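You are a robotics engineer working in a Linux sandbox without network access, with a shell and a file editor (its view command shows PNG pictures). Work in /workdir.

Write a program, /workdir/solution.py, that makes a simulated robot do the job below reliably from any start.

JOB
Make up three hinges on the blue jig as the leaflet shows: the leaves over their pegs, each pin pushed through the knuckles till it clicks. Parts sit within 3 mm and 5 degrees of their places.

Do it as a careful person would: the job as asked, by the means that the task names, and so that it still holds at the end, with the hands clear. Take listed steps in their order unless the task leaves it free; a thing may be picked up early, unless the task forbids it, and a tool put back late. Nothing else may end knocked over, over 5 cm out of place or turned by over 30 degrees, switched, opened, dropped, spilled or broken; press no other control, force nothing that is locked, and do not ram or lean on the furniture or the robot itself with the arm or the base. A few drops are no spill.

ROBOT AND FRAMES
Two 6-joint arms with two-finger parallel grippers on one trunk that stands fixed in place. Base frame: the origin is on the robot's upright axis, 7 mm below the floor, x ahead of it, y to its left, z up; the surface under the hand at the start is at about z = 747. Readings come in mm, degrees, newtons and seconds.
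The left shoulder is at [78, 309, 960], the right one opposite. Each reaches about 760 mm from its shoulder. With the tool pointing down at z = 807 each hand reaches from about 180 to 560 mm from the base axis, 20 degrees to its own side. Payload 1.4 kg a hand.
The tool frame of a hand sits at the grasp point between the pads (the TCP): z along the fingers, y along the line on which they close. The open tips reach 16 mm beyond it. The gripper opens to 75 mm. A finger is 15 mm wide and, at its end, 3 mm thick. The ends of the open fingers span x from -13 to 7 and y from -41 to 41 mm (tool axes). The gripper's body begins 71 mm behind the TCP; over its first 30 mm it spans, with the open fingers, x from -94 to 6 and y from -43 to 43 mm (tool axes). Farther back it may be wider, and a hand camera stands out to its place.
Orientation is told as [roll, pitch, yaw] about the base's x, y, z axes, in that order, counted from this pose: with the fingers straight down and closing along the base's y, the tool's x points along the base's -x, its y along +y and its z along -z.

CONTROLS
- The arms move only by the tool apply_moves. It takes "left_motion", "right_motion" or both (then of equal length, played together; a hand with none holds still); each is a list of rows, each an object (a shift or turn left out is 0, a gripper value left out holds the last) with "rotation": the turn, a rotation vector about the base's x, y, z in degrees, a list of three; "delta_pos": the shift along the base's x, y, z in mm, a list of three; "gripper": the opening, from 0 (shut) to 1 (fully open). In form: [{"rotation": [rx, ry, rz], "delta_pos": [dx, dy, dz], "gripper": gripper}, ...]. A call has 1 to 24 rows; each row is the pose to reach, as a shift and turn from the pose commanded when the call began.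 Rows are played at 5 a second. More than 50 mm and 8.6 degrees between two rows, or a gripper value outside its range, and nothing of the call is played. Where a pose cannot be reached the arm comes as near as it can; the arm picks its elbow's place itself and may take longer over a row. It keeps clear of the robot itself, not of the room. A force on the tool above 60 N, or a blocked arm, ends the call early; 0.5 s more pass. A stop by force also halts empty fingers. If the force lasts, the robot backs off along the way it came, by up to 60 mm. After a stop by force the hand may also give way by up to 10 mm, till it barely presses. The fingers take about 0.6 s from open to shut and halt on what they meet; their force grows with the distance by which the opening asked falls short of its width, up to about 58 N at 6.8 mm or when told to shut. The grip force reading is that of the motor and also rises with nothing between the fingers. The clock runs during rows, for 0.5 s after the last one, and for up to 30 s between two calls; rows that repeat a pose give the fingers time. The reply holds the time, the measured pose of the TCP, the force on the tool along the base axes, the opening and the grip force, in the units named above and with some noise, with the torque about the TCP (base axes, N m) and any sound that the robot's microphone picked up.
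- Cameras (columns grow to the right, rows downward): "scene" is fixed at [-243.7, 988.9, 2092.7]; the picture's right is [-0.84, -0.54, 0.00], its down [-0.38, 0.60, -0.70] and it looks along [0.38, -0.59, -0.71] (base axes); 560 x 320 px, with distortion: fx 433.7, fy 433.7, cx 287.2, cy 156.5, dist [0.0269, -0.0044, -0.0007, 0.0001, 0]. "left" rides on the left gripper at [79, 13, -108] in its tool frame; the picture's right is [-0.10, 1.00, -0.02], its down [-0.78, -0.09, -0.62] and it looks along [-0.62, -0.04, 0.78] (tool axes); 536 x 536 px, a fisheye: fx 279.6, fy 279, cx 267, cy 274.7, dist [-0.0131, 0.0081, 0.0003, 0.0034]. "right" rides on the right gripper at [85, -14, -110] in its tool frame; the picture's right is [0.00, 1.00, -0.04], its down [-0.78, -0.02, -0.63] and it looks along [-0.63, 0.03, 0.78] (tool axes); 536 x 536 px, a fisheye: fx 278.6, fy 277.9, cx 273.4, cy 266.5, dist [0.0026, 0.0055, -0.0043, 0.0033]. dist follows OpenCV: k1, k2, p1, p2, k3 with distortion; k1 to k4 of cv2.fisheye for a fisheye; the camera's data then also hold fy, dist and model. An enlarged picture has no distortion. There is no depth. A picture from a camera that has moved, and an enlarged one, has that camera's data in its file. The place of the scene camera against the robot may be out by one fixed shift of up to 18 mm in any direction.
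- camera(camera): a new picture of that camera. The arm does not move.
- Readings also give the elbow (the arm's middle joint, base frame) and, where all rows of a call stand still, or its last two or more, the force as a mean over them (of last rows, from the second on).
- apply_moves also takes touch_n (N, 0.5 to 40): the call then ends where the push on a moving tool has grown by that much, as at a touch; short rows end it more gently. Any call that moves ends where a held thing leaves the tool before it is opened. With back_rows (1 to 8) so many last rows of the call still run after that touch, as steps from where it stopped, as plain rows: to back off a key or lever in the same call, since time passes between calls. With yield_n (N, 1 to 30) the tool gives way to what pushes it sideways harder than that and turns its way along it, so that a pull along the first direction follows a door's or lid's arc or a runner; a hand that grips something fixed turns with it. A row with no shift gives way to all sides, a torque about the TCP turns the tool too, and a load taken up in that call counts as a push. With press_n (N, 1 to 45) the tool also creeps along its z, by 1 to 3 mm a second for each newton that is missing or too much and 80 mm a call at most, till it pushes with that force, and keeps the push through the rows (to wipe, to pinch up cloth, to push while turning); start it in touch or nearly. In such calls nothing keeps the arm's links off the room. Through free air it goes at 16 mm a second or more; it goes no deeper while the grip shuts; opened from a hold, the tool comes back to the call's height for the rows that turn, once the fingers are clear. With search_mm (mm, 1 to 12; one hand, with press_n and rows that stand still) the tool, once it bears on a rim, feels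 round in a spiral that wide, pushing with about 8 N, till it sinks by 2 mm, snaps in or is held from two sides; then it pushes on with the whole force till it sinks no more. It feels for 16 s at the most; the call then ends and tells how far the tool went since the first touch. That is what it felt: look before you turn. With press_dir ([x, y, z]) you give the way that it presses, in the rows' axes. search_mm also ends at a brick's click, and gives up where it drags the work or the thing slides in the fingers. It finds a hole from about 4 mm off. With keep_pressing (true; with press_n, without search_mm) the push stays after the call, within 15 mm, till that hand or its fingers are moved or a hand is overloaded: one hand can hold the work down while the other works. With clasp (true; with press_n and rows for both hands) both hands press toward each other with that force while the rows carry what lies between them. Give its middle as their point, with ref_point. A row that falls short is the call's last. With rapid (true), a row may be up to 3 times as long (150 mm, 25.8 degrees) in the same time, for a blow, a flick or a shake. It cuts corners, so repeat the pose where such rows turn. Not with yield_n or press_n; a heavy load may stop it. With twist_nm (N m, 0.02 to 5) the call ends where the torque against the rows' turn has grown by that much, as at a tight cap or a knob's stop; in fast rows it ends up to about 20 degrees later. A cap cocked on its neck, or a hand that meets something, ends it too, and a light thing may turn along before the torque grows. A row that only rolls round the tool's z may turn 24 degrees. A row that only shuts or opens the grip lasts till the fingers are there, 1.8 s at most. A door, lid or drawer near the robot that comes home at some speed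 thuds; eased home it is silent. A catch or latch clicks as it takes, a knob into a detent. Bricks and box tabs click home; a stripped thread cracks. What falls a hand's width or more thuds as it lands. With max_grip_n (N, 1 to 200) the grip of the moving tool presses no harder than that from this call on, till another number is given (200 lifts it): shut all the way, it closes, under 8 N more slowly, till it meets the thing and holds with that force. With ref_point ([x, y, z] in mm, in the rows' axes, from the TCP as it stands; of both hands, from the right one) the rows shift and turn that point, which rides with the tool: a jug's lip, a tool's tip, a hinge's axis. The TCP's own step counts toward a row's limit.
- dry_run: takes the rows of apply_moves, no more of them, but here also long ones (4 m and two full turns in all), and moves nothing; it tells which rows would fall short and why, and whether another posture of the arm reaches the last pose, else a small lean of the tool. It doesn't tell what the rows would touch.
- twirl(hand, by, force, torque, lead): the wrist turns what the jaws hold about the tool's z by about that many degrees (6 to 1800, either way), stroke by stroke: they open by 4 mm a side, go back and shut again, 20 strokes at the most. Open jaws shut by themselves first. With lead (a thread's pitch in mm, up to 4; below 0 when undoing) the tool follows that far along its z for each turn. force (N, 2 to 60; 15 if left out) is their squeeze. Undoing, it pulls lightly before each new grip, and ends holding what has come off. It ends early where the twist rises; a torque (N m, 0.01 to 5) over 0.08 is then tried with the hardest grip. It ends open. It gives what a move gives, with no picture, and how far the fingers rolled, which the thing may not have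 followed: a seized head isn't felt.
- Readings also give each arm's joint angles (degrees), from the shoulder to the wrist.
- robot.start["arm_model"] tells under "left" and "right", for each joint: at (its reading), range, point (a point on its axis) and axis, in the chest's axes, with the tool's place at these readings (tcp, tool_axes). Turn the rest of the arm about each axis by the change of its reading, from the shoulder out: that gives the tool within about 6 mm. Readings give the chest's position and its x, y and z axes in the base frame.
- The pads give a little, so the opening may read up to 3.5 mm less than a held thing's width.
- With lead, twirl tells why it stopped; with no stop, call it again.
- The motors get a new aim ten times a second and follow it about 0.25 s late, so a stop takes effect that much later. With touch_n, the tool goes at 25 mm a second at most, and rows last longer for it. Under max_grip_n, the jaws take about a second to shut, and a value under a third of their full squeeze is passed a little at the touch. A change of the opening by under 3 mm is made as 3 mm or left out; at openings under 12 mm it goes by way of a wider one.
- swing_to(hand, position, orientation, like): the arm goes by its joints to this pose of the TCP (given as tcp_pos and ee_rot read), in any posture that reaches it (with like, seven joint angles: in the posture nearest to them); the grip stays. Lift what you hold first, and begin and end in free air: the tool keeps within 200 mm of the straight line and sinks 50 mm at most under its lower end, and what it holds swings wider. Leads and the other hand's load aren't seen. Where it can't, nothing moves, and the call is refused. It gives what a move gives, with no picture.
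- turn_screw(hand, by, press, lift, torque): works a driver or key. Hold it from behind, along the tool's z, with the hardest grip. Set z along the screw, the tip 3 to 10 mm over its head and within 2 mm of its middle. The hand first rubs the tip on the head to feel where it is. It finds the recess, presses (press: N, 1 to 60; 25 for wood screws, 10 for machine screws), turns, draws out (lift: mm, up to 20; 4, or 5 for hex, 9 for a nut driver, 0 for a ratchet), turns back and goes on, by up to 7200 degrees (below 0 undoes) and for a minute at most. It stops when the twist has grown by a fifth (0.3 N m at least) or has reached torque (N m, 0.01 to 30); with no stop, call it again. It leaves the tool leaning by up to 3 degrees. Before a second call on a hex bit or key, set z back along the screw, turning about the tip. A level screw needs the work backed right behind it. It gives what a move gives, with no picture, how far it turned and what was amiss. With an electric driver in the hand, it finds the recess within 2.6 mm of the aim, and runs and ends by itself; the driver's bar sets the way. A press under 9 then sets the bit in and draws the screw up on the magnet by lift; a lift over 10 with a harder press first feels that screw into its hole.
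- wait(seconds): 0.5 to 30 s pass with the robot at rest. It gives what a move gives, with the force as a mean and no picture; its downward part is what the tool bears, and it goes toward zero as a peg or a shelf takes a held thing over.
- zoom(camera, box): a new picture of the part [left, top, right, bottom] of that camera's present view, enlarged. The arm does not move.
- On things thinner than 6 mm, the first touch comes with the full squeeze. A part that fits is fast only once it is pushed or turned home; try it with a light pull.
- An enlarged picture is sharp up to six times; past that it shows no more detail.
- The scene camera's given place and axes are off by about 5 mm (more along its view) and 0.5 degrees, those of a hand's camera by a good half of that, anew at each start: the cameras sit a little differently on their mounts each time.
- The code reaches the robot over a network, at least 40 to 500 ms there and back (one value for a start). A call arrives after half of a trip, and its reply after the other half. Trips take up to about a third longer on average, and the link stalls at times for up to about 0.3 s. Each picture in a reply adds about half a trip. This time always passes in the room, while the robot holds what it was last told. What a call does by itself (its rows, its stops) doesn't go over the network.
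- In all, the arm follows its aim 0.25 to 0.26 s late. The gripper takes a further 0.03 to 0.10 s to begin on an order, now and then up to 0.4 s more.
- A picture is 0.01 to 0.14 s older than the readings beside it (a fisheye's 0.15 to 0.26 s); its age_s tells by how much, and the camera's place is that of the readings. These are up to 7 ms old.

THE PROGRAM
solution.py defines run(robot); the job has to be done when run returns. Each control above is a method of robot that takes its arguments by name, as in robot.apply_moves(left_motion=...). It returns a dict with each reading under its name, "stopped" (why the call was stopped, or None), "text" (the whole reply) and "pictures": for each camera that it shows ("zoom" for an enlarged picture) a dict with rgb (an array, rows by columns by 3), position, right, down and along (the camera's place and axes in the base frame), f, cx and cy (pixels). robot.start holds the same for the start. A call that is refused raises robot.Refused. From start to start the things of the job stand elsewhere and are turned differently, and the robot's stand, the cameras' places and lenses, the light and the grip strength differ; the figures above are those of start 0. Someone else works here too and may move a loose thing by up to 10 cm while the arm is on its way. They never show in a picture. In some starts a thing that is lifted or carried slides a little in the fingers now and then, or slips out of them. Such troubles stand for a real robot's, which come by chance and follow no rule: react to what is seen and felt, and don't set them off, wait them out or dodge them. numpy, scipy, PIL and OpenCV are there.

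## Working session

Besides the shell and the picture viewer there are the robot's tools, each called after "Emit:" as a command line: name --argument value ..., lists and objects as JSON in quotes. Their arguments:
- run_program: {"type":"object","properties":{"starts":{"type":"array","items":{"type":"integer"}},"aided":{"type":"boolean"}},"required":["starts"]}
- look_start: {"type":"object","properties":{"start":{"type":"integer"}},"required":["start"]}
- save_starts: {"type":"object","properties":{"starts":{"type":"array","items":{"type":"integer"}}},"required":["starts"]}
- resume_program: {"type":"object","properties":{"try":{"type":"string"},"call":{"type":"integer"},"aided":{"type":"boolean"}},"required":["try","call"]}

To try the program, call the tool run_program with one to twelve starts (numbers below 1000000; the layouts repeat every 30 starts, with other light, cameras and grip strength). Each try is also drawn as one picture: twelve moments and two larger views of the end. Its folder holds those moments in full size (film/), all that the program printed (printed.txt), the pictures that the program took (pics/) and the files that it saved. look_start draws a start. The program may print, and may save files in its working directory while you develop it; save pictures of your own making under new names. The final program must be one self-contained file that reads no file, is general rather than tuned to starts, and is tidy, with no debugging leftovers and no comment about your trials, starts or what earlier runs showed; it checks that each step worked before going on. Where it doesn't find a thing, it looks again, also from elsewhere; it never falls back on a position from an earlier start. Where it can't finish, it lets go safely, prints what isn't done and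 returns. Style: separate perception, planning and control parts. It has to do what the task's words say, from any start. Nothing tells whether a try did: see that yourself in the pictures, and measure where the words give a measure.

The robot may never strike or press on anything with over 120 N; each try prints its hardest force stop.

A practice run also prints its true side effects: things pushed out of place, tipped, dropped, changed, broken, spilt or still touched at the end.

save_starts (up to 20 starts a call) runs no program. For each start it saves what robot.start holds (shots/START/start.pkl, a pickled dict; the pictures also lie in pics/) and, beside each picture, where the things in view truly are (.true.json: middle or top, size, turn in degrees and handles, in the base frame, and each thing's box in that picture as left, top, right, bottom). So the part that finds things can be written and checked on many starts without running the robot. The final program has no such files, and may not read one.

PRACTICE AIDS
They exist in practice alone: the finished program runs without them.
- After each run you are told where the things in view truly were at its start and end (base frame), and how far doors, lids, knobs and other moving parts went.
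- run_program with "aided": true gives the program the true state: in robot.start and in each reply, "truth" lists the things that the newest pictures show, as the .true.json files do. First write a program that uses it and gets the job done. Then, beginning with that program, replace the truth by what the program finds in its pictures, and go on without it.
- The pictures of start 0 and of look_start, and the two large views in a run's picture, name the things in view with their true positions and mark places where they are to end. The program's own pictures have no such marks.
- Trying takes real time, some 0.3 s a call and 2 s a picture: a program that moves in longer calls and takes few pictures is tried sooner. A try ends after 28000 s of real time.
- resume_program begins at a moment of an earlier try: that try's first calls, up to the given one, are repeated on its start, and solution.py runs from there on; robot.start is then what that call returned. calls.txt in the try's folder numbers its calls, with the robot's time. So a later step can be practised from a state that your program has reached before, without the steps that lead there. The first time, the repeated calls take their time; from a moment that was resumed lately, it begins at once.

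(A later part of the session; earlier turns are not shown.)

```bash
cd /workdir && ls -la . src dev tools && wc -l src/*.py && cat tools/build.sh && cat src/00_head.py src/10_geom.py src/20_solids.py src/30_parts.py
```

```text
.:
total 100
drwxr-xr-x  9 agent agent  4096 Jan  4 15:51 .
drwxr-xr-x 22 root  root   4096 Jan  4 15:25 ..
drwxr-xr-x  2 agent agent  4096 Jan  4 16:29 dev
drwxr-xr-x  2 agent agent  4096 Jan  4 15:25 pics
drwxr-xr-x 26 agent agent  4096 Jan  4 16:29 runs
drwxr-xr-x 22 agent agent  4096 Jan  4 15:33 shots
-rw-r--r--  1 agent agent 60452 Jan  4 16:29 solution.py
drwxr-xr-x  2 agent agent  4096 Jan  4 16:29 src
drwxr-xr-x  3 agent agent  4096 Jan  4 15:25 start0
drwxr-xr-x  2 agent agent  4096 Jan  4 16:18 tools

dev:
total 108
drwxr-xr-x 2 agent agent 4096 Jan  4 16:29 .
drwxr-xr-x 9 agent agent 4096 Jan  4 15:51 ..
-rw-r--r-- 1 agent agent  833 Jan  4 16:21 cal1.py
-rw-r--r-- 1 agent agent 1589 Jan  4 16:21 cal2.py
-rw-r--r-- 1 agent agent 3101 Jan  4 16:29 debug.py
-rw-r--r-- 1 agent agent 2005 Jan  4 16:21 exp1.py
-rw-r--r-- 1 agent agent 2212 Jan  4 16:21 expl.py
-rw-r--r-- 1 agent agent  998 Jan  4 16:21 find1.py
-rw-r--r-- 1 agent agent 1646 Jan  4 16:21 find2.py
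-rw-r--r-- 1 agent agent 2313 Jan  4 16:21 find3.py
-rw-r--r-- 1 agent agent  870 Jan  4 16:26 find4.py
-rw-r--r-- 1 agent agent 5008 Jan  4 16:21 fit1.py
-rw-r--r-- 1 agent agent 1300 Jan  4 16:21 fit2.py
-rw-r--r-- 1 agent agent 2407 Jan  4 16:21 fit3.py
-rw-r--r-- 1 agent agent 1048 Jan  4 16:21 fit4.py
-rw-r--r-- 1 agent agent 1082 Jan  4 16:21 fit5.py
-rw-r--r-- 1 agent agent 1427 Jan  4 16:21 fit6.py
-rw-r--r-- 1 agent agent 1430 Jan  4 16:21 fit7.py
-rw-r--r-- 1 agent agent  667 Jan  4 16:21 fit8.py
-rw-r--r-- 1 agent agent  897 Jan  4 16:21 gamma.py
-rw-r--r-- 1 agent agent 1782 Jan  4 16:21 kin.py
-rw-r--r-- 1 agent agent 1112 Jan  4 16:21 lag.py
-rw-r--r-- 1 agent agent  763 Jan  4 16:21 lag2.py
-rw-r--r-- 1 agent agent  423 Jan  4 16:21 lib.py
-rw-r--r-- 1 agent agent 1408 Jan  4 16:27 plan1.py
-rw-r--r-- 1 agent agent 3373 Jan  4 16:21 shapefit.py

src:
total 84
drwxr-xr-x 2 agent agent  4096 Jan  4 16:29 .
drwxr-xr-x 9 agent agent  4096 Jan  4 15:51 ..
-rw-r--r-- 1 agent agent   427 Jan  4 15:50 00_head.py
-rw-r--r-- 1 agent agent  3480 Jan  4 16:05 10_geom.py
-rw-r--r-- 1 agent agent  6200 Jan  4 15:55 20_solids.py
-rw-r--r-- 1 agent agent  3937 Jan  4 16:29 30_parts.py
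-rw-r--r-- 1 agent agent 10294 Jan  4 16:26 40_view.py
-rw-r--r-- 1 agent agent  3047 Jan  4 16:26 45_calib.py
-rw-r--r-- 1 agent agent  5712 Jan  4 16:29 50_find.py
-rw-r--r-- 1 agent agent  6052 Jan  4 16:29 60_plan.py
-rw-r--r-- 1 agent agent  4692 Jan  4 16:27 70_arm.py
-rw-r--r-- 1 agent agent 13510 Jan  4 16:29 80_job.py

tools:
total 16
drwxr-xr-x 2 agent agent 4096 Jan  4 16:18 .
drwxr-xr-x 9 agent agent 4096 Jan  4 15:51 ..
-rwxr-xr-x 1 agent agent  149 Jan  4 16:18 build.sh
-rw-r--r-- 1 agent agent  767 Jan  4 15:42 mont.py
   14 src/00_head.py
  106 src/10_geom.py
  142 src/20_solids.py
   83 src/30_parts.py
  182 src/40_view.py
   59 src/45_calib.py
   94 src/50_find.py
  116 src/60_plan.py
   93 src/70_arm.py
  280 src/80_job.py
 1169 total
#!/bin/sh
# usage: build.sh [extra files]
cd /workdir; cat src/*.py "$@" > solution.py; python -c "import ast;ast.parse(open('solution.py').read())"
"""Make up three hinges on the blue jig: two-knuckle leaves, one-knuckle leaves, then pins.

Lengths are in mm and angles in degrees; poses are 4x4 matrices.  The file has four parts:
geometry (arm and part models), perception, planning and control.
"""
import itertools

import cv2
import numpy as np
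from scipy.optimize import least_squares
from scipy.spatial import ConvexHull
from scipy.spatial.transform import Rotation


# ======================================================================================
# Geometry: poses and the arms
# ======================================================================================

def rot(axis, degrees):
    """Rotation about the coordinate axis 'x', 'y' or 'z'."""
    c, s = np.cos(np.radians(degrees)), np.sin(np.radians(degrees))
    i, j = {"x": (1, 2), "y": (2, 0), "z": (0, 1)}[axis]
    R = np.eye(3)
    R[i, i], R[i, j], R[j, i], R[j, j] = c, -s, s, c
    return R


def pose(R=np.eye(3), p=(0.0, 0.0, 0.0)):
    T = np.eye(4)
    T[:3, :3], T[:3, 3] = R, p
    return T


def shift(x=0.0, y=0.0, z=0.0):
    return pose(p=(x, y, z))


def flat(x, y, z, yaw):
    return pose(rot("z", yaw), (x, y, z))


def inv(T):
    return pose(T[:3, :3].T, -T[:3, :3].T @ T[:3, 3])


def apply(T, points):
    return np.asarray(points, float) @ T[:3, :3].T + T[:3, 3]


def turn(vector):
    return cv2.Rodrigues(np.radians(np.asarray(vector, float)))[0]


def turn_vector(R):
    return Rotation.from_matrix(R).as_rotvec(degrees=True)


def nudged(T, step):
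    """T shifted by step[:3] and turned about its own origin by step[3:], in the parent's axes."""
    return pose(turn(step[3:6]) @ T[:3, :3], T[:3, 3] + step[:3])


def step_between(A, B):
    """The step for which nudged(A, step) is B."""
    return np.r_[B[:3, 3] - A[:3, 3], turn_vector(B[:3, :3] @ A[:3, :3].T)]


def heading(T):
    return np.degrees(np.arctan2(T[1, 0], T[0, 0]))


def tilt(T):
    return np.degrees(np.arccos(np.clip(T[2, 2], -1, 1)))


def wrap(degrees):
    return (degrees + 180.0) % 360.0 - 180.0


def unit(v):
    return v / (np.linalg.norm(v, axis=-1, keepdims=True) + 1e-12)


SIDES = {"left": 1.0, "right": -1.0}
FINGERS_DOWN = np.diag([-1.0, 1.0, -1.0])
SHOULDER_X, SHOULDER_Y, SHOULDER_Z, SHOULDER_OUT = 60.0, 300.0, 960.0, 20.0
UPPER_ARM, FOREARM, FOREARM_BEND, WRIST = 264.0, 252.24, 13.76, 74.0
WRIST_TO_TCP = np.array([44.0, 0.0, 166.3])


def shoulder(side):
    return np.array([SHOULDER_X, SHOULDER_Y * SIDES[side], SHOULDER_Z])


def forward(q, side):
    """Tool pose for six joint angles, counted alike for both arms."""
    slopes = np.radians([q[1], q[1] + q[2] - FOREARM_BEND, q[1] + q[2] + q[3]])
    links = np.array([UPPER_ARM, FOREARM, WRIST])
    wrist = np.array([SHOULDER_OUT + links @ np.sin(slopes), 0.0, links @ np.cos(slopes)])
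    swing = rot("z", q[0])
    R = swing @ rot("y", q[1] + q[2] + q[3] - 180) @ rot("x", q[4]) @ rot("z", q[5]) @ FINGERS_DOWN
    return pose(R, shoulder(side) + swing @ wrist + R @ WRIST_TO_TCP)


def joints(T, side):
    """Joint angles for a tool pose; the arm is straight for one that lies beyond its length."""
    wrist = T[:3, 3] - T[:3, :3] @ WRIST_TO_TCP - shoulder(side)
    swing = np.arctan2(wrist[1], wrist[0])
    M = rot("z", -np.degrees(swing)) @ T[:3, :3] @ FINGERS_DOWN
    lean = np.arctan2(M[0, 2], M[2, 2])
    out = np.hypot(wrist[0], wrist[1]) - SHOULDER_OUT + WRIST * np.sin(lean)
    up = wrist[2] + WRIST * np.cos(lean)
    cosine = (out ** 2 + up ** 2 - UPPER_ARM ** 2 - FOREARM ** 2) / (2 * UPPER_ARM * FOREARM)
    bend = np.arccos(min(max(cosine, -1.0), 1.0))
    lift = np.arctan2(out, up) - np.arctan2(FOREARM * np.sin(bend), UPPER_ARM + FOREARM * np.cos(bend))
    elbow = bend + np.radians(FOREARM_BEND)
    return np.degrees([swing, lift, elbow, lean + np.pi - lift - elbow,
                       -np.arcsin(np.clip(M[1, 2], -1, 1)), np.arctan2(M[1, 0], M[1, 1])])


# ======================================================================================
# Geometry: shapes.  Each solid gives points on its edges, and tells what it hides.
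# ======================================================================================

def along_line(a, b, spacing):
    n = max(1, int(round(np.linalg.norm(b - a) / spacing)))
    return a + np.outer((np.arange(n) + 0.5) / n, b - a), np.tile(unit(b - a), (n, 1))


def stacked(pieces):
    return tuple(np.concatenate(column) for column in zip(*pieces))


class Block:
    """A convex solid with flat faces."""

    SKIN = 0.12

    def __init__(self, corners):
        self.corners = np.asarray(corners, float)
        hull = ConvexHull(self.corners)
        self.planes = np.unique(hull.equations.round(6), axis=0)
        self.centre = self.corners.mean(0)
        self.radius = np.linalg.norm(self.corners - self.centre, axis=1).max()
        self.creases = []
        for i, others in enumerate(hull.neighbors):
            for j in others[others > i]:
                if hull.equations[i, :3] @ hull.equations[j, :3] < 0.9999:
                    a, b = sorted(set(hull.simplices[i]) & set(hull.simplices[j]))
                    self.creases.append((a, b, hull.equations[[i, j]]))
        self.creases.sort(key=lambda crease: crease[:2])

    def edges(self, eye, spacing):
        """Points, directions and an 'is part of the outline' flag of the edges that face the eye."""
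        pieces = []
        for a, b, faces in self.creases:
            facing = faces @ np.r_[eye, 1.0] > 0
            if facing.any():
                points, directions = along_line(self.corners[a], self.corners[b], spacing)
                pieces.append((points, directions, np.full(len(points), not facing.all())))
        return pieces

    def hides(self, eye, points, margin=0.0):
        """Which lines of sight pass through the solid, grown by the margin."""
        sight = points - eye
        towards = self.centre - eye
        near = towards @ towards - (unit(sight) @ towards) ** 2 < (self.radius + 2 * margin) ** 2
        hidden = np.zeros(len(points), bool)
        if near.any():
            outside = self.planes @ np.r_[eye, 1.0] + self.SKIN - margin
            rate = sight[near] @ self.planes[:, :3].T
            rate[np.abs(rate) < 1e-9] = 1e-9
            crossing = -outside / rate
            enter = np.where(rate < 0, crossing, 0.0).max(1)
            leave = np.where(rate > 0, crossing, 1.0).min(1)
            hidden[near] = enter < leave
        return hidden


class Bulk(Block):
    """A solid that is only roughly known: it hides things but offers no edges."""

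    def edges(self, eye, spacing):
        return []


def box(xs, ys, zs, solid=Block):
    return solid(list(itertools.product(xs, ys, zs)))


class Ring:
    """A circle on a face: the rim of a hole or of a screw head."""

    def __init__(self, centre, axis, radius):
        self.centre, self.radius = np.asarray(centre, float), radius
        self.across = np.delete(np.eye(3), axis, 0)

    def points(self, n):
        angle = (np.arange(n) + 0.5) * 2 * np.pi / n
        return (self.centre + self.radius * np.c_[np.cos(angle), np.sin(angle)] @ self.across,
                np.c_[-np.sin(angle), np.cos(angle)] @ self.across)

    def edges(self, eye, spacing):
        points, directions = self.points(max(8, int(8 * self.radius / spacing)))
        return [(points, directions, np.ones(len(points), bool))]

    def hides(self, eye, points, margin=0.0):
        return np.zeros(len(points), bool)


class Round(Block):
    """A convex turned solid along a coordinate axis; the profile lists (position, radius)."""

    def __init__(self, origin, axis, profile):
        self.axis = np.eye(3)[axis]
        self.rings = [Ring(np.asarray(origin) + t * self.axis, axis, r) for t, r in profile]
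        self.slopes = [(r1 - r0) / (t1 - t0) for (t0, r0), (t1, r1) in zip(profile, profile[1:])]
        super().__init__(np.concatenate([ring.points(20)[0] for ring in self.rings]))

    def edges(self, eye, spacing):
        pieces = []
        for low, high, slope in zip(self.rings, self.rings[1:], self.slopes):
            height = (eye - low.centre) @ self.axis
            radial = eye - low.centre - height * self.axis
            cosine = (low.radius + slope * height) / np.linalg.norm(radial)
            if abs(cosine) < 1:
                for sine in np.sqrt(1 - cosine ** 2) * np.array([-1, 1]):
                    out = cosine * unit(radial) + sine * np.cross(self.axis, unit(radial))
                    points, directions = along_line(low.centre + low.radius * out,
                                                    high.centre + high.radius * out, spacing)
                    pieces.append((points, directions, np.ones(len(points), bool)))
        for k, ring in enumerate(self.rings):
            points, directions, _ = ring.edges(eye, spacing)[0]
            out = unit(points - ring.centre)
            normals = [-self.axis] + [out - slope * self.axis for slope in self.slopes] + [self.axis]
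            before, after = (((eye - points) * n).sum(1) > 0 for n in normals[k:k + 2])
            keep = before | after if k in (0, len(self.slopes)) else before != after
            pieces.append((points[keep], directions[keep], (before != after)[keep]))
        return pieces


class Shape:
    """A rigid thing made of solids, drawn at some scale."""

    def __init__(self, solids, spacing, scale=1.0):
        self.solids, self.spacing, self.scale = solids, spacing, scale

    def scaled(self, scale):
        return Shape(self.solids, self.spacing, scale)

    def hides(self, eye, points, margin=0.0):
        eye, points = eye / self.scale, points / self.scale
        return np.any([solid.hides(eye, points, margin) for solid in self.solids], axis=0)

    def edges(self, eye):
        points, directions, outline = stacked([piece for solid in self.solids
                                               for piece in solid.edges(eye / self.scale, self.spacing)])
        points = points * self.scale
        seen = ~self.hides(eye, points)
        return points[seen], directions[seen], outline[seen]


# ======================================================================================
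# Geometry: the parts, at nominal size.  A leaf's origin lies under the middle of the hinge
# axis, which is x; the jig's lies on its middle pad; a pin's lies on its shoulder.
# ======================================================================================

TWO, ONE, PIN = "two-knuckle leaf", "one-knuckle leaf", "hinge pin"

LEAF_HALF, PLATE_INNER, PLATE_OUTER, PLATE = 35.0, 6.12, 34.94, 2.33
KNUCKLE, BORE, HOLE, PEG_Y, PEG_HEIGHT = 5.49, 3.11, 2.48, 22.05, 7.5
PLATE_SIDE = {TWO: 1.0, ONE: -1.0}
PEG_X = {TWO: 23.0, ONE: 12.88}
KNUCKLE_SPANS = {TWO: [(-LEAF_HALF, -12.48), (12.48, LEAF_HALF)], ONE: [(-11.62, 11.62)]}
HEAD, HEAD_LENGTH, PIN_LENGTH = 5.47, 12.2, 68.8
PIN_SHANK = [(0.0, 2.69), (66.1, 2.69), (PIN_LENGTH, 1.4)]
PIN_HEAD = [(-HEAD_LENGTH, 3.67), (-9.55, HEAD), (0.0, HEAD)]
STATION_Y = (96.55, 0.0, -96.55)
JIG_X, JIG_HALF, PAD_FOOT, TABLE = (-42.0, 45.05), 143.05, -14.6, -23.55
FINGER_END, FINGER_FRONT, FINGER_BACK, FULL_GAP = 15.15, 5.5, -6.0, 75.0


def leaf_solids(kind, y=0.0):
    side = PLATE_SIDE[kind]
    solids = [box((-LEAF_HALF, LEAF_HALF), (y + side * PLATE_INNER, y + side * PLATE_OUTER), (0, PLATE))]
    solids += [Ring((x, y + side * PEG_Y, PLATE), 2, HOLE) for x in (-PEG_X[kind], PEG_X[kind])]
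    for span in KNUCKLE_SPANS[kind]:
        solids.append(Round((0, y, KNUCKLE), 0, [(x, KNUCKLE) for x in span]))
        solids.append(box((span[0] - 0.2, span[1] + 0.2), (y + side, y + side * 6.4), (-0.2, PLATE + 0.2), Bulk))
        solids += [Ring((x, y, KNUCKLE), 0, BORE) for x in span]
    return solids


def jig_solids():
    solids = [box(JIG_X, (-JIG_HALF, JIG_HALF), (TABLE, PAD_FOOT))]
    solids += [Ring((x, y, PAD_FOOT + 0.15), 2, 2.68) for x in (-35.8, 35.8) for y in (-136.05, 136.05)]
    for y in STATION_Y:
        solids.append(box((-28.3, 28.2), (y - 29.2, y + 29.2), (PAD_FOOT, 0)))
        solids += [Round((sign * PEG_X[kind], y + PLATE_SIDE[kind] * PEG_Y, 0), 2,
                         [(0, 2.26), (3.0, 2.26), (PEG_HEIGHT, 0.81)])
                   for kind in (TWO, ONE) for sign in (-1, 1)]
    return solids


def hand_shape(gap):
    """The fingers and the gripper's body in the tool frame."""
    def finger(side, *levels):
        return [(x, side * (gap / 2 + y), z) for z, xs, ys in levels for x in xs for y in ys]

    solids = [box((-94, 7), (-50, 50), (-110, -52), Bulk), box((-80, -10), (-32, 32), (-260, -100), Bulk)]
    for side in (-1, 1):
        solids.append(Block(finger(side, (FINGER_END, (FINGER_BACK, FINGER_FRONT), (0.16, 2.92)),
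                                   (-10.0, (-27.8, 5.2), (0.3, 7.6)))))
        solids.append(Bulk(finger(side, (-9.5, (-28.5, 6), (-0.2, 8)), (-56, (-75, 7), (0, 32)))))
    return Shape(solids, 0.6)


JIG = Shape(jig_solids(), 2.0)
HINGE = Shape(leaf_solids(TWO) + leaf_solids(ONE), 1.2)
SHAPES = {TWO: Shape(leaf_solids(TWO), 1.2), ONE: Shape(leaf_solids(ONE), 1.2),
          PIN: Shape([Round((0, 0, 0), 0, PIN_SHANK), Round((0, 0, 0), 0, PIN_HEAD)], 0.8)}
EXTENT = {TWO: ((-LEAF_HALF, LEAF_HALF), (-KNUCKLE, PLATE_OUTER), (0, 2 * KNUCKLE)),
          ONE: ((-LEAF_HALF, LEAF_HALF), (-PLATE_OUTER, KNUCKLE), (0, 2 * KNUCKLE)),
          PIN: ((-HEAD_LENGTH, PIN_LENGTH), (-HEAD, HEAD), (-HEAD, HEAD))}


class Part:
    """A leaf or a pin, and where it was last seen."""

    def __init__(self, kind, T, scale):
        self.kind, self.pose, self.scale = kind, T, scale

    @property
    def corners(self):
        return apply(self.pose, self.scale * np.array(list(itertools.product(*EXTENT[self.kind]))))

    @property
    def middle(self):
        return self.corners.mean(0)

    def is_like(self, other):
        """Whether the two lie so near that they must be one and the same thing."""
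        return (self.kind == PIN) == (other.kind == PIN) and np.linalg.norm((self.middle - other.middle)[:2]) < 22
```

```bash
cd /workdir && cat src/40_view.py src/45_calib.py src/50_find.py
```

```text
# ======================================================================================
# Perception: pictures, and fitting shapes to their edges
# ======================================================================================

LENS_HALF_ANGLE = 59.0
EDGE_ERROR = 0.5  # pixels
GAMMA = 2.2  # edges are placed in linear light, where blur does not move them


class Picture:
    """One picture with its lens.  Points are given in the camera's own axes."""

    def __init__(self, data):
        self.rgb = np.asarray(data["rgb"], np.float32)
        self.light = cv2.GaussianBlur((self.rgb + 8.0) ** GAMMA, (0, 0), 0.7)
        tone = self.light[::2] ** (0.5 / GAMMA)
        self.grain = max(0.25, 2.0 * np.median(np.linalg.norm(np.diff(tone, axis=0), axis=2)))
        self.size = np.array(self.rgb.shape[1::-1])
        self.focal = np.array([data["f"], data.get("fy", data["f"])])
        self.middle = np.array([data["cx"], data["cy"]]) - 0.5
        self.fisheye = np.asarray(data["dist"], float) if data.get("model") == "fisheye" else None
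        axes = np.c_[data["right"], data["down"], data["along"]]
        self.read_pose = pose(Rotation.from_matrix(axes).as_matrix(), data["position"])

    def project(self, points):
        if self.fisheye is None:
            return points[..., :2] / np.maximum(points[..., 2:], 1e-6) * self.focal + self.middle
        out = np.hypot(points[..., 0], points[..., 1]) + 1e-9
        angle = np.arctan2(out, points[..., 2])
        bent = angle * np.polyval(np.r_[self.fisheye[::-1], 1.0], np.minimum(angle, 1.3) ** 2)
        return points[..., :2] * (bent / out)[..., None] * self.focal + self.middle

    def shows(self, points, border=4):
        pixels = self.project(points)
        inside = ((pixels > border) & (pixels < self.size - 1 - border)).all(-1)
        return inside & (unit(points)[..., 2] > np.cos(np.radians(LENS_HALF_ANGLE)))

    def frame(self, points):
        """A square box [left, top, right, bottom] of the picture round these points."""
        pixels = self.project(points)
        half = int(np.clip(np.ptp(pixels, axis=0).max() / 2 + 14, 48, 200))
        middle = np.clip((pixels.min(0) + pixels.max(0)) / 2, half, self.size - half).astype(int)
        return np.r_[middle - half, middle + half].tolist()

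    @staticmethod
    def sample(image, pixels):
        return cv2.remap(image, pixels.astype(np.float32), None, cv2.INTER_LINEAR,
                         borderMode=cv2.BORDER_REPLICATE)

    def edges_near(self, pixels, normals, reach):
        """Offsets along the normals and weights (0 to 1) of the clearest edges within reach."""
        steps = np.arange(-reach - 2, reach + 3)
        lines = pixels[:, None] + steps[:, None] * normals[:, None]
        beside = (normals[:, ::-1] * [1, -1])[:, None]
        left, centre, right = (self.sample(self.light, lines + k * beside) for k in (-1.5, 0, 1.5))
        profile = (left + centre + right) / 3
        slope = np.linalg.norm(profile[:, 2:] - profile[:, :-2], axis=2)
        sideways = np.linalg.norm((left - right)[:, 2:-2], axis=2) / 1.5
        before, here, after = slope[:, :-2], slope[:, 1:-1], slope[:, 2:]
        strength = np.where((here > before) & (here >= after), np.maximum(here - sideways, 0), 0.0)
        strength *= 0.5 / GAMMA * profile[:, 2:-2].mean(2) ** (0.5 / GAMMA - 1)
        offset = steps[2:-2] + 0.5 * (before - after) / np.minimum(before - 2 * here + after, -1e-6)
        best = np.argsort(-strength, axis=1)[:, :2 + reach // 4]
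        strength = np.take_along_axis(strength, best, 1)
        offset = np.where(strength > 0, np.take_along_axis(offset, best, 1), 0.0)
        return offset, strength ** 2 / (strength ** 2 + self.grain ** 2)


class Outline:
    """The visible edge points of a shape at pose T, and the picture's edges near them."""

    def __init__(self, picture, shape, T, covers):
        points, directions, outline = shape.edges(inv(T)[:3, 3])
        seen = picture.shows(apply(T, points))
        for cover, place, margin in covers:
            seen &= ~cover.hides(inv(place)[:3, 3], apply(inv(place) @ T, points), margin)
        self.picture, self.share, self.points = picture, seen.mean(), points[seen]
        self.weights = np.where(outline[seen], 1.0, 0.4)
        there = apply(T, self.points)
        self.pixels = picture.project(there)
        flow = np.stack([picture.project(there + 0.01 * axis) - self.pixels for axis in T[:3, :3].T], 1) / 0.01
        self.normals = unit(np.einsum("nij,ni->nj", flow, directions[seen]))[:, ::-1] * [1, -1]
        gain = np.einsum("nij,nj->ni", flow, self.normals)
        self.jacobian = np.c_[gain, np.radians(np.cross(self.points, gain))]
        self.offsets = self.clarity = None

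    def measure(self, reach):
        self.offsets, self.clarity = self.picture.edges_near(self.pixels, self.normals, reach)

    def support(self, step, width):
        """How well each edge point is matched after the step."""
        miss = self.offsets - (self.jacobian @ step)[:, None]
        return (self.clarity * np.exp(-0.5 * (miss / width) ** 2)).max(1)

    def search(self, spread, reach):
        """The step, within the spread, that puts the most points on edges (annealed sampling)."""
        random = np.random.default_rng(0)
        some = random.permutation(len(self.points))[:300]
        jacobian, weights = self.jacobian[some] @ spread, self.weights[some] / self.weights[some].sum()
        miss = np.arange(-reach - 3, reach + 3.25, 0.5)[:, None] - self.offsets[some, None]
        trials = np.r_[np.zeros((1, 6)), random.normal(size=(1199, 6))]
        for width in np.geomspace(max(1.0, reach / 7), 0.9, 6):
            table = (self.clarity[some, None] * np.exp(-0.5 * (miss / width) ** 2)).max(2)
            cells = np.clip(2 * (trials @ jacobian.T + reach + 3) + 0.5, 0, table.shape[1] - 1).astype(int)
            merit = table[np.arange(len(some)), cells] @ weights - 0.003 * (trials ** 2).sum(1)
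            best = trials[np.argsort(-merit)[:24]]
            jitter = np.linalg.cholesky(np.linalg.inv(jacobian.T * weights @ jacobian * 5 / width ** 2 + 4 * np.eye(6)))
            trials = np.r_[best, np.repeat(best, 24, 0) + random.normal(size=(576, 6)) @ jitter.T]
        return spread @ best[0]

    def settle(self, drift, prior, width):
        """Robust least squares step and its information; drift is the way already gone from the guess."""
        step, rows = np.zeros(6), np.arange(len(self.points))
        trust = min(1.0, 150 / len(rows)) / EDGE_ERROR ** 2
        for scale in np.geomspace(width, 0.8, 5):
            miss = self.offsets - (self.jacobian @ step)[:, None]
            weight = self.clarity / (1 + (miss / scale) ** 2) ** 2
            nearest = weight.argmax(1)
            weighted = self.jacobian.T * weight[rows, nearest] * self.weights ** 2 * trust
            information = weighted @ self.jacobian + prior
            step = np.linalg.solve(information, weighted @ self.offsets[rows, nearest] - prior @ drift)
        return step, information


class Fit:
    """A shape fitted to a picture from a guess of its pose in the camera's axes.

    slack is the guess's uncertainty: three shifts and three turns in the shape's own axes, then
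    its distance from the camera.  covers lists (shape, pose, margin) of things that may hide it.
    share is the part of its edges that is in view, and score the part of those that is matched.
    """

    def __init__(self, picture, shape, guess, slack, covers=()):
        ray = np.r_[unit(inv(guess)[:3, 3]) * slack[6], 0, 0, 0]
        variance = np.diag(np.square(slack[:6])) + np.outer(ray, ray)
        self.pose, self.score, self.share, self.doubt = guess, 0.0, 0.0, np.sqrt(np.diag(variance))
        for width in (None, 2.5, 1.2):
            outline = Outline(picture, shape, self.pose, covers)
            if len(outline.points) < 25:
                return
            if width is None:
                spread = np.linalg.cholesky(variance)
                sway = np.percentile(np.linalg.norm(outline.jacobian @ spread, axis=1), 80)
                reach = int(np.clip(2.5 * sway, 4, 60))
                outline.measure(reach)
                step = outline.search(spread, reach)
            else:
                outline.measure(int(2 * width + 1))
                drift = step_between(np.eye(4), inv(guess) @ self.pose)
                step, information = outline.settle(drift, np.linalg.inv(variance), width)
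            self.pose = self.pose @ nudged(np.eye(4), step)
        self.score, self.share = np.average(outline.support(step, 1.0), weights=outline.weights), outline.share
        self.doubt = np.sqrt(np.diag(np.linalg.inv(information)))


class Sight:
    """A picture, with the pose of its camera in the room and the hand that hides part of it."""

    def __init__(self, picture, camera, hand, scale):
        self.picture, self.camera, self.hand, self.scale = picture, camera, hand, scale

    def fit(self, shape, guess, slack, others=(), rounds=2):
        """The best fit of a shape near a guess of its pose in the room; others are parts that may hide it."""
        covers = [(SHAPES[part.kind].scaled(self.scale), inv(self.camera) @ part.pose, 0.8) for part in others]
        best, start = None, inv(self.camera) @ guess
        for narrowing in np.geomspace(1.0, 0.5, rounds):
            fit = Fit(self.picture, shape.scaled(self.scale), start, narrowing * np.array(slack), [self.hand] + covers)
            if best is None or fit.score > best.score + 0.005:
                best, start = fit, fit.pose
        best.pose = self.camera @ best.pose
        return best

    def top_view(self, origin, size, cell):
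        """The picture as it falls on a level plane from the origin on, and where it is not hidden."""
        xs, ys = np.mgrid[0:size[0]:cell, 0:size[1]:cell]
        points = apply(inv(self.camera), np.dstack([xs, ys, np.zeros_like(xs)]) + origin)
        hand, to_tool = self.hand[0], inv(self.hand[1])
        hidden = hand.hides(to_tool[:3, 3], apply(to_tool, points.reshape(-1, 3)), 1.5).reshape(xs.shape)
        colours = Picture.sample(cv2.GaussianBlur(self.picture.rgb, (0, 0), 0.8), self.picture.project(points))
        return colours, self.picture.shows(points) & ~hidden


# ======================================================================================
# Perception: where the hands truly are.  The joints read off by some degrees and give
# under their load; sightings of the fixed jig tell by how much, and the parts' scale.
# ======================================================================================

ERROR_SPREAD = np.array([3.0] * 6 + [0.7] * 6 + [2.0] * 4 + [1.0] * 6)
USUAL_POSTURE = np.array([0.0, 45.0, 70.0, 45.0, 0.0, 0.0])
SIGHTING_SPREAD = np.array([0.8, 0.8, 0.8, 0.25, 0.25, 0.25])
USUAL_SCALE = 1.05


def true_tool(q, errors, side):
    """Tool pose for the joint readings q, given the joints' offsets, gains and sags and two shifts."""
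    upper, fore, wrist = np.sin(np.radians([q[1], q[1] + q[2] - FOREARM_BEND, q[1:4].sum()]))
    hand = forward(np.r_[0.0, q[1:]], side)[:3, :3] @ [0.1, 0.0, 1.0]
    wrist = 0.6 * wrist + 0.4 * hand[0]
    loads = np.array([0.55 * upper + 0.35 * fore + 0.1 * wrist, 0.8 * fore + 0.2 * wrist, wrist, -hand[1]])
    angles = q + errors[:6] + errors[6:12] * (q - USUAL_POSTURE) / 50 + np.r_[0.0, errors[12:16] * loads, 0.0]
    return shift(*errors[16:19]) @ forward(angles, side) @ shift(*errors[19:22])


class Calibration:
    def __init__(self):
        self.errors = {side: np.zeros(len(ERROR_SPREAD)) for side in SIDES}
        self.mounts = {}  # the tool's pose in its camera's axes
        self.jig, self.scale, self.sightings = None, USUAL_SCALE, []

    def true(self, reading, side):
        return true_tool(joints(reading, side), self.errors[side], side)

    def reading(self, T, side):
        """What the arm reads when its tool is truly at T."""
        wanted = joints(T, side)
        q = wanted
        for _ in range(3):
            q = q + wanted - joints(true_tool(q, self.errors[side], side), side)
        return forward(q, side)

    def add(self, side, reading, seen, weight):
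        """Take in the jig's pose as seen by a hand's camera, and fit everything anew."""
        self.sightings.append((side, joints(reading, side), seen[:3, :3], seen[:3, 3] / self.scale, weight))
        jig = reading @ inv(self.mounts[side]) @ seen if self.jig is None else self.jig
        start = np.r_[jig[:3, 3], heading(jig), self.scale, np.ravel(list(self.errors.values()))]
        self.jig, self.scale, self.errors = self.unpack(least_squares(self.misfit, start, x_scale="jac", ftol=1e-4).x)

    @staticmethod
    def unpack(values):
        return flat(*values[:4]), values[4], dict(zip(SIDES, values[5:].reshape(2, -1)))

    def misfit(self, values):
        jig, scale, errors = self.unpack(values)
        rows = [[(scale - USUAL_SCALE) / 0.05]] + [error / ERROR_SPREAD for error in errors.values()]
        for side, q, R, p, weight in self.sightings:
            seen = jig @ inv(pose(R, p * scale)) @ self.mounts[side]
            miss = step_between(true_tool(q, errors[side], side), seen) * weight / SIGHTING_SPREAD
            rows.append(miss / (1 + miss @ miss / 12) ** 0.33)
        return np.concatenate(rows)


# ======================================================================================
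# Perception: finding the jig and the loose parts
# ======================================================================================

GOOD_FIT = 0.55
CLOSE_SLACK = {TWO: (1, 1, 1, 1, 1, 1, 3), ONE: (1, 1, 1, 1, 1, 1, 3), PIN: (1.5, 1, 1, 0.01, 0.7, 1, 3)}
SLIP_SLACK = {TWO: (4, 2, 3, 4, 10, 3, 2), ONE: (4, 2, 3, 4, 10, 3, 2), PIN: (4, 1.5, 3, 0.01, 10, 3, 2)}


def find_jig(sight, height):
    """The fit of the jig, found as a blue oblong near the given height, or None."""
    origin, cell = np.array([150.0, -650.0, height]), 2.0
    colours, seen = sight.top_view(origin, (750, 1300), cell)
    red, green, blue = np.moveaxis(colours, 2, 0)
    mask = ((blue > 1.15 * red + 3) & (green > red) & seen).astype(np.uint8)
    mask = cv2.morphologyEx(cv2.medianBlur(mask, 3), cv2.MORPH_CLOSE, np.ones((5, 5)))
    eye, fits = sight.camera[:3, 3], []
    for contour in cv2.findContours(mask, cv2.RETR_EXTERNAL, cv2.CHAIN_APPROX_SIMPLE)[0]:
        corners = origin + np.c_[cv2.boxPoints(cv2.minAreaRect(contour))[:, ::-1] * cell, np.zeros(4)]
        short, long = sorted(np.diff(corners[:3], axis=0), key=np.linalg.norm)
        growth = (np.linalg.norm(long) + cell) / (2 * JIG_HALF * sight.scale)
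        if 0.75 < growth < 1.3 and 55 < np.linalg.norm(short) < 150:
            middle = eye + (corners.mean(0) - eye) / growth + [0, 0, -PAD_FOOT * sight.scale]
            guess = flat(*middle, np.degrees(np.arctan(-long[0] / (long[1] + 1e-9))))
            fits += [sight.fit(JIG, guess @ pose(rot("x", roll)), (4, 5, 4, 2, 3, 2, 6), rounds=4) for roll in (0, -3, 3)]
    return max((fit for fit in fits if fit.score > 0.48 and fit.share > 0.6), key=lambda fit: fit.score, default=None)


def grey_patches(colours, seen, cell, oblongs, yaws):
    """Where a grey figure made of oblongs (start, end, width) lies in a top view: (x, y, yaw), best first."""
    tone = np.sqrt(colours + 8.0)
    slope_x, slope_y = cv2.Sobel(tone, -1, 0, 1) / 4, cv2.Sobel(tone, -1, 1, 0) / 4
    grey = np.exp(-(np.log(tone[..., 0] / tone[..., 2]) / 0.17) ** 2) * seen
    length, width = 2 * max(oblong[1] for oblong in oblongs), max(oblong[2] for oblong in oblongs)
    half = int(np.hypot(length, width) / 2 / cell) + 2
    xs, ys = np.mgrid[-half:half + 1, -half:half + 1] * cell

    def sum_over(image, weights):
        return cv2.filter2D(image.astype(np.float32), -1, weights.astype(np.float32))

    def clarity(slope, other):
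        excess = np.maximum(slope - 1.5 * other, 0) ** 2 * seen
        return excess / (excess + 0.5)

    merits = []
    for yaw in yaws:
        cos, sin = rot("z", yaw)[:2, 0].tolist()
        along, across = xs * cos + ys * sin, np.abs(ys * cos - xs * sin)
        lengthwise, crosswise = (np.sqrt((slope_x * a + slope_y * b) ** 2 @ np.ones(3, np.float32))
                                 for a, b in ((cos, sin), (-sin, cos)))
        sides = sum(np.exp(-((across - w / 2) / cell) ** 2) * (along > a) * (along < b) for a, b, w in oblongs)
        ends = sum(1.5 * np.exp(-((along - x) / cell) ** 2) * (across < w / 2) for *span, w in oblongs for x in span)
        inside = sum((along > a) * (along < b) * (across < (w - cell) / 2) for a, b, w in oblongs)
        edges = sum_over(clarity(crosswise, lengthwise), sides) + sum_over(clarity(lengthwise, crosswise), ends)
        merits.append(edges / (sides + ends).sum() * (0.25 + 0.75 * sum_over(grey, inside / inside.sum())))
    merit, best, found = np.max(merits, 0), np.argmax(merits, 0), []
    while merit.max() > 0.2 and len(found) < 14:
        row, column = np.unravel_index(merit.argmax(), merit.shape)
        yaw = float(yaws[best[row, column]])
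        found.append((row * cell, column * cell, yaw))
        taken = cv2.boxPoints(((float(column), float(row)), ((width + 10) / cell, 1.3 * length / cell), -yaw))
        cv2.fillConvexPoly(merit, taken.round().astype(np.int32), 0.0)
    return found


def find_parts(sight, middle, reach, pins):
    """The pins, or else the leaves, that lie within reach of a point at about its height, clearest first."""
    scale, cell, origin = sight.scale, 1.1 if pins else 1.5, middle - [reach, reach, 0]
    if pins:
        neck = (HEAD_LENGTH - PIN_LENGTH) / 2
        oblongs = [(neck - HEAD_LENGTH, neck, 2 * HEAD), (neck, neck + PIN_LENGTH, 2 * PIN_SHANK[0][1])]
        yaws, slack = np.arange(-180, 180, 4.0), (3, 1, 1, 0.01, 0.7, 2, 3)
        origins = {PIN: shift(x=neck * scale)}
    else:
        oblongs = [(-LEAF_HALF, LEAF_HALF, PLATE_OUTER - PLATE_INNER)]
        yaws, slack = np.arange(-90, 90, 4.0), (2, 2.5, 1, 1, 1, 2, 8)
        origins = {kind: shift(0, -side * (PLATE_INNER + PLATE_OUTER) / 2 * scale, -PLATE * scale)
                   for kind, side in PLATE_SIDE.items()}
    colours, seen = sight.top_view(origin, (2 * reach, 2 * reach), cell)
    fits = []
    for x, y, yaw in grey_patches(colours, seen, cell, np.array(oblongs) * scale, yaws):
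        guesses = [(kind, flat(*(origin + [x, y, 0]), yaw + flip) @ T) for kind, T in origins.items() for flip in (0, 180)]
        kind, fit = max(((kind, sight.fit(SHAPES[kind], guess, slack, rounds=1)) for kind, guess in guesses),
                        key=lambda pair: pair[1].score)
        fits.append((kind, sight.fit(SHAPES[kind], fit.pose, np.array(slack) * 0.6, rounds=1)))
    parts = []
    for kind, fit in sorted(fits, key=lambda pair: -pair[1].score):
        part = Part(kind, fit.pose, scale)
        part.score = fit.score
        if fit.score > 0.5 and fit.share > 0.7 and all(np.linalg.norm(part.middle - p.middle) > 25 for p in parts):
            parts.append(part)
    return parts
```

```bash
cd /workdir && cat src/60_plan.py src/70_arm.py
```

```text
# ======================================================================================
# Planning
# ======================================================================================

JOINT_LOW = np.array([-100.0, -30.0, 24.0, -85.0, -80.0, -114.0])
JOINT_HIGH = np.array([100.0, 110.0, 150.0, 85.0, 80.0, 114.0])
HOVER = 45.0  # height above a part from which it is looked at


def tool_pose(position, yaw=0.0, pitch=0.0, roll=0.0):
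    """Fingers down, tipped forward by the pitch, then leant by the roll and turned by the yaw."""
    return pose(rot("z", yaw) @ rot("x", roll) @ rot("y", -pitch) @ FINGERS_DOWN, position)


def tool_values(T):
    yaw, roll, pitch = Rotation.from_matrix(T[:3, :3] @ FINGERS_DOWN).as_euler("ZXY", degrees=True)
    return np.r_[T[:3, 3], yaw, -pitch, roll]


def glide(A, B, pace):
    """Tool poses from A to B, at most pace mm apart, easing in and out."""
    start, way = tool_values(A), tool_values(B) - tool_values(A)
    rows = int(np.ceil(1.3 * max(np.linalg.norm(way[:3]) / pace, np.linalg.norm(way[3:]) / min(6.5, pace / 2), 0.5)))
    shares = np.arange(1, rows + 1) / rows
    values = start + np.outer(shares - 0.3 * np.sin(2 * np.pi * shares) / (2 * np.pi), way)
    return [tool_pose(v[:3], *v[3:]) for v in values]


def leeway(T, side, calibration):
    """By how many degrees the joints keep within their ranges at this true tool pose."""
    true = joints(T, side)
    read = true - calibration.errors[side][:6]
    return min((read - JOINT_LOW).min(), (JOINT_HIGH - read).min(), true[2] - JOINT_LOW[2])


def viewpoint(position, yaw, pitch, side, calibration):
    """The nearest reachable thing to this tool pose: pitched further, or else drawn back."""
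    inward = unit((shoulder(side) - position) * [1, 1, 0])
    for back, more in itertools.product(range(0, 400, 15), range(0, 19, 3)):
        T = tool_pose(position + back * inward, yaw, min(pitch + more, 38))
        if leeway(T, side, calibration) > 12:
            return T
    return None


def finger_span(pitch, height):
    """How far a pitched finger reaches behind and ahead of its lowest corner, up to a height above it."""
    tip = (FINGER_FRONT - FINGER_BACK) * rot("y", -pitch)[::2, 0]
    return -height * np.tan(np.radians(pitch)), tip[0] + max(0.0, (height - tip[1]) * np.tan(np.radians(41 - pitch)))


class Grasp:
    """A way for one hand to hold a part: a leaf across its width, a pin by its head."""

    def __init__(self, kind, side, yaw, pitch, scale):
        self.side, self.pitch = side, pitch
        low, high = scale * np.array(EXTENT[kind][1])
        self.width = high - low
        if kind == PIN:
            corner = [-finger_span(pitch, 8.0)[1] - 1.2, 0.0, -4.8]
        else:
            corner = [-np.mean(finger_span(pitch, 12.0)) * np.cos(np.radians(yaw)), (low + high) / 2, -1.5]
        self.tool = shift(*corner) @ tool_pose((0, 0, 0), yaw, pitch) @ shift(-FINGER_FRONT, 0, -FINGER_END)
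        if kind == ONE:  # the finger on the knuckle keeps above the other leaf's plate
            self.tool = shift(y=low) @ pose(rot("x", 4.5)) @ shift(y=-low) @ self.tool

    def cost(self, T, calibration):
        """How awkward this grasp is on a part at T; infinite if the arm can't do it."""
        room = min(leeway(shift(z=z) @ T @ self.tool, self.side, calibration) for z in (0, HOVER))
        if room < 0 or abs(tool_values(T @ self.tool)[3]) > 140:
            return np.inf
        return 1.0 + ((self.pitch - 20) / 20) ** 2 + 0.4 * max(0, self.pitch - 40) + max(0.0, 1 - room / 15) ** 2 * 4


def free_spots(jig, scale, occupied):
    """Places on the table, between the jig and the robot, that are well away from the occupied points."""
    spots = apply(jig, [(x, y, TABLE * scale) for x in (-115, -150) for y in range(-200, 201, 50)])
    return [spot for spot in spots if spot[0] > 300 and all(np.linalg.norm((spot - p)[:2]) > 105 for p in occupied)]


class Routes:
    """Plans how parts of one kind get to the jig: directly, or laid down on the way and taken anew."""

    def __init__(self, kind, spots, calibration):
        self.calibration = calibration
        self.grasps = [Grasp(kind, side, yaw, pitch, calibration.scale) for side in SIDES
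                       for yaw in ((0,) if kind == PIN else (0, 180)) for pitch in range(10, 51, 5)]
        rest = shift(z=HEAD * calibration.scale if kind == PIN else 0.0)
        self.stops = [flat(*spot, yaw) @ rest for spot in spots for yaw in range(-180, 180, 20)]
        self.at_stops = np.array([self.costs(T) for T in self.stops]).reshape(-1, len(self.grasps))

    def costs(self, T):
        return np.array([grasp.cost(T, self.calibration) for grasp in self.grasps])

    def first_leg(self, start, goal):
        """The cheapest route's cost, its first grasp, and its first stop (None if that is the goal)."""
        at_start, direct = self.costs(start), self.costs(goal)
        onward = direct
        for _ in range(2):
            by_stop = self.at_stops + (self.at_stops + onward).min(1, keepdims=True) + 1.0
            onward = np.minimum(direct, by_stop.min(0, initial=np.inf))
        best = np.argmin(at_start + onward)
        stop = None if direct[best] <= onward[best] else self.stops[by_stop[:, best].argmin()]
        return at_start[best] + onward[best], self.grasps[best], stop

    def choose(self, parts, goals):
        """The next leg of the cheapest way to share the parts out: part, station, grasp and stop, or None."""
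        legs = {(part, n): self.first_leg(part.pose, goal) for part in parts for n, goal in goals.items()}
        count = min(len(parts), len(goals))
        shares = [list(zip(some, stations)) for some in itertools.combinations(parts, count)
                  for stations in itertools.permutations(goals, count)]
        share = min(shares, key=lambda pairs: sum(min(legs[pair][0], 100.0) for pair in pairs))
        pair = min(share, key=lambda pair: legs[pair][0], default=None)
        return pair + legs[pair][1:] if pair and np.isfinite(legs[pair][0]) else None


# ======================================================================================
# Control: one arm
# ======================================================================================

USUAL_LAG = np.array([0.12, 0.33, 0.28, 0.17, 0.2, 0.15])  # friction holds each joint back by this
MOST_ROWS = 24


class Arm:
    """One arm with its gripper and camera.  Poses asked for and told are true ones, not readings."""

    def __init__(self, robot, side, calibration):
        self.robot, self.side, self.calibration = robot, side, calibration
        self.note(robot.start)
        self.command, self.opening, self.lag, self.trim = self.reading, FULL_GAP, USUAL_LAG.copy(), np.zeros(6)
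        self.lens = Picture(robot.start["pictures"][side])
        calibration.mounts[side] = inv(self.lens.read_pose) @ self.reading

    def note(self, reply):
        turned = Rotation.from_euler("xyz", reply[f"{self.side}_ee_rot"], degrees=True).as_matrix()
        self.reading = pose(turned @ FINGERS_DOWN, reply[f"{self.side}_tcp_pos"])
        self.gap, self.force = reply[f"{self.side}_finger_gap"], np.array(reply[f"{self.side}_ft_force"])

    @property
    def tool(self):
        return self.calibration.true(self.reading, self.side)

    @property
    def mount(self):
        return self.calibration.mounts[self.side]

    def play(self, commands, **options):
        """Send a row for each commanded pose; False if the robot did not get through them."""
        for first in range(0, len(commands), MOST_ROWS):
            batch = commands[first:first + MOST_ROWS]
            steps = [step_between(self.command, T).tolist() for T in batch]
            rows = [{"delta_pos": s[:3], "rotation": s[3:], "gripper": float(self.opening / FULL_GAP)} for s in steps]
            reply = self.robot.apply_moves(**{f"{self.side}_motion": rows}, **options)
            self.note(reply)
            if reply["stopped"] or "out of reach" in reply["text"]:
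                self.command, self.trim = self.reading, np.zeros(6)
                return False
            self.command = batch[-1]
        return True

    def move(self, *waypoints, pace=30.0):
        """Go through the tool poses at some mm a row, aiming past the last by the joints' lag."""
        wanted = [self.calibration.reading(T, self.side) for T in waypoints]
        goal = joints(wanted[-1], self.side)
        way = goal - joints(([self.reading] + wanted)[-2], self.side)
        wanted[-1] = forward(goal + self.trim + self.lag * np.tanh(way / 0.2), self.side)
        rows = [T for A, B in zip([self.command] + wanted, wanted) for T in glide(A, B, pace)]
        return self.play(rows + rows[-1:])

    def settle(self, T, tolerance, tries=8, point=(0, 0, 0)):
        """Correct the pose till a point of the tool is within the tolerance (x, y, z) of its aim."""
        goal = joints(self.calibration.reading(T, self.side), self.side)
        for _ in range(tries):
            if (np.abs(apply(T, point) - apply(self.tool, point)) < tolerance).all():
                return True
            self.move(T, pace=4.0)
            self.trim = np.clip(0.7 * self.trim + 0.35 * (goal - joints(self.reading, self.side)), -0.4, 0.4)
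        return False

    def travel(self, T, height):
        """Go to T, by way of the given height unless it lies straight above or below."""
        ends = self.tool, T
        over = [shift(z=max(0.0, height - end[2, 3])) @ end for end in ends]
        near = np.linalg.norm((T - ends[0])[:2, 3]) < 12 and np.linalg.norm(step_between(*ends)[3:]) < 10
        self.trim = np.zeros(6)
        self.move(*[top for top, end in zip(over, ends) if not near and end[2, 3] < height - 5], T)
        astray = step_between(self.command, self.reading)
        if np.linalg.norm(astray[:3]) > 9 or np.linalg.norm(astray[3:]) > 2.2:
            self.command = self.reading
        if np.linalg.norm(self.tool[:3, 3] - T[:3, 3]) > 8:
            self.move(T)
        return np.linalg.norm(self.tool[:3, 3] - T[:3, 3]) < 12

    def grip(self, opening, **options):
        self.opening = opening
        self.play([self.command] * 3, **options)

    def look(self, points=None):
        """A picture from the hand's camera, enlarged round the given points if there are any."""
        camera = self.tool @ inv(self.mount)
        if points is None:
            data = self.robot.camera(camera=self.side)["pictures"][self.side]
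        else:
            frame = self.lens.frame(apply(inv(camera), points))
            data = self.robot.zoom(camera=self.side, box=frame)["pictures"]["zoom"]
        return Sight(Picture(data), camera, (hand_shape(self.gap), self.mount, 1.2), self.calibration.scale)
```

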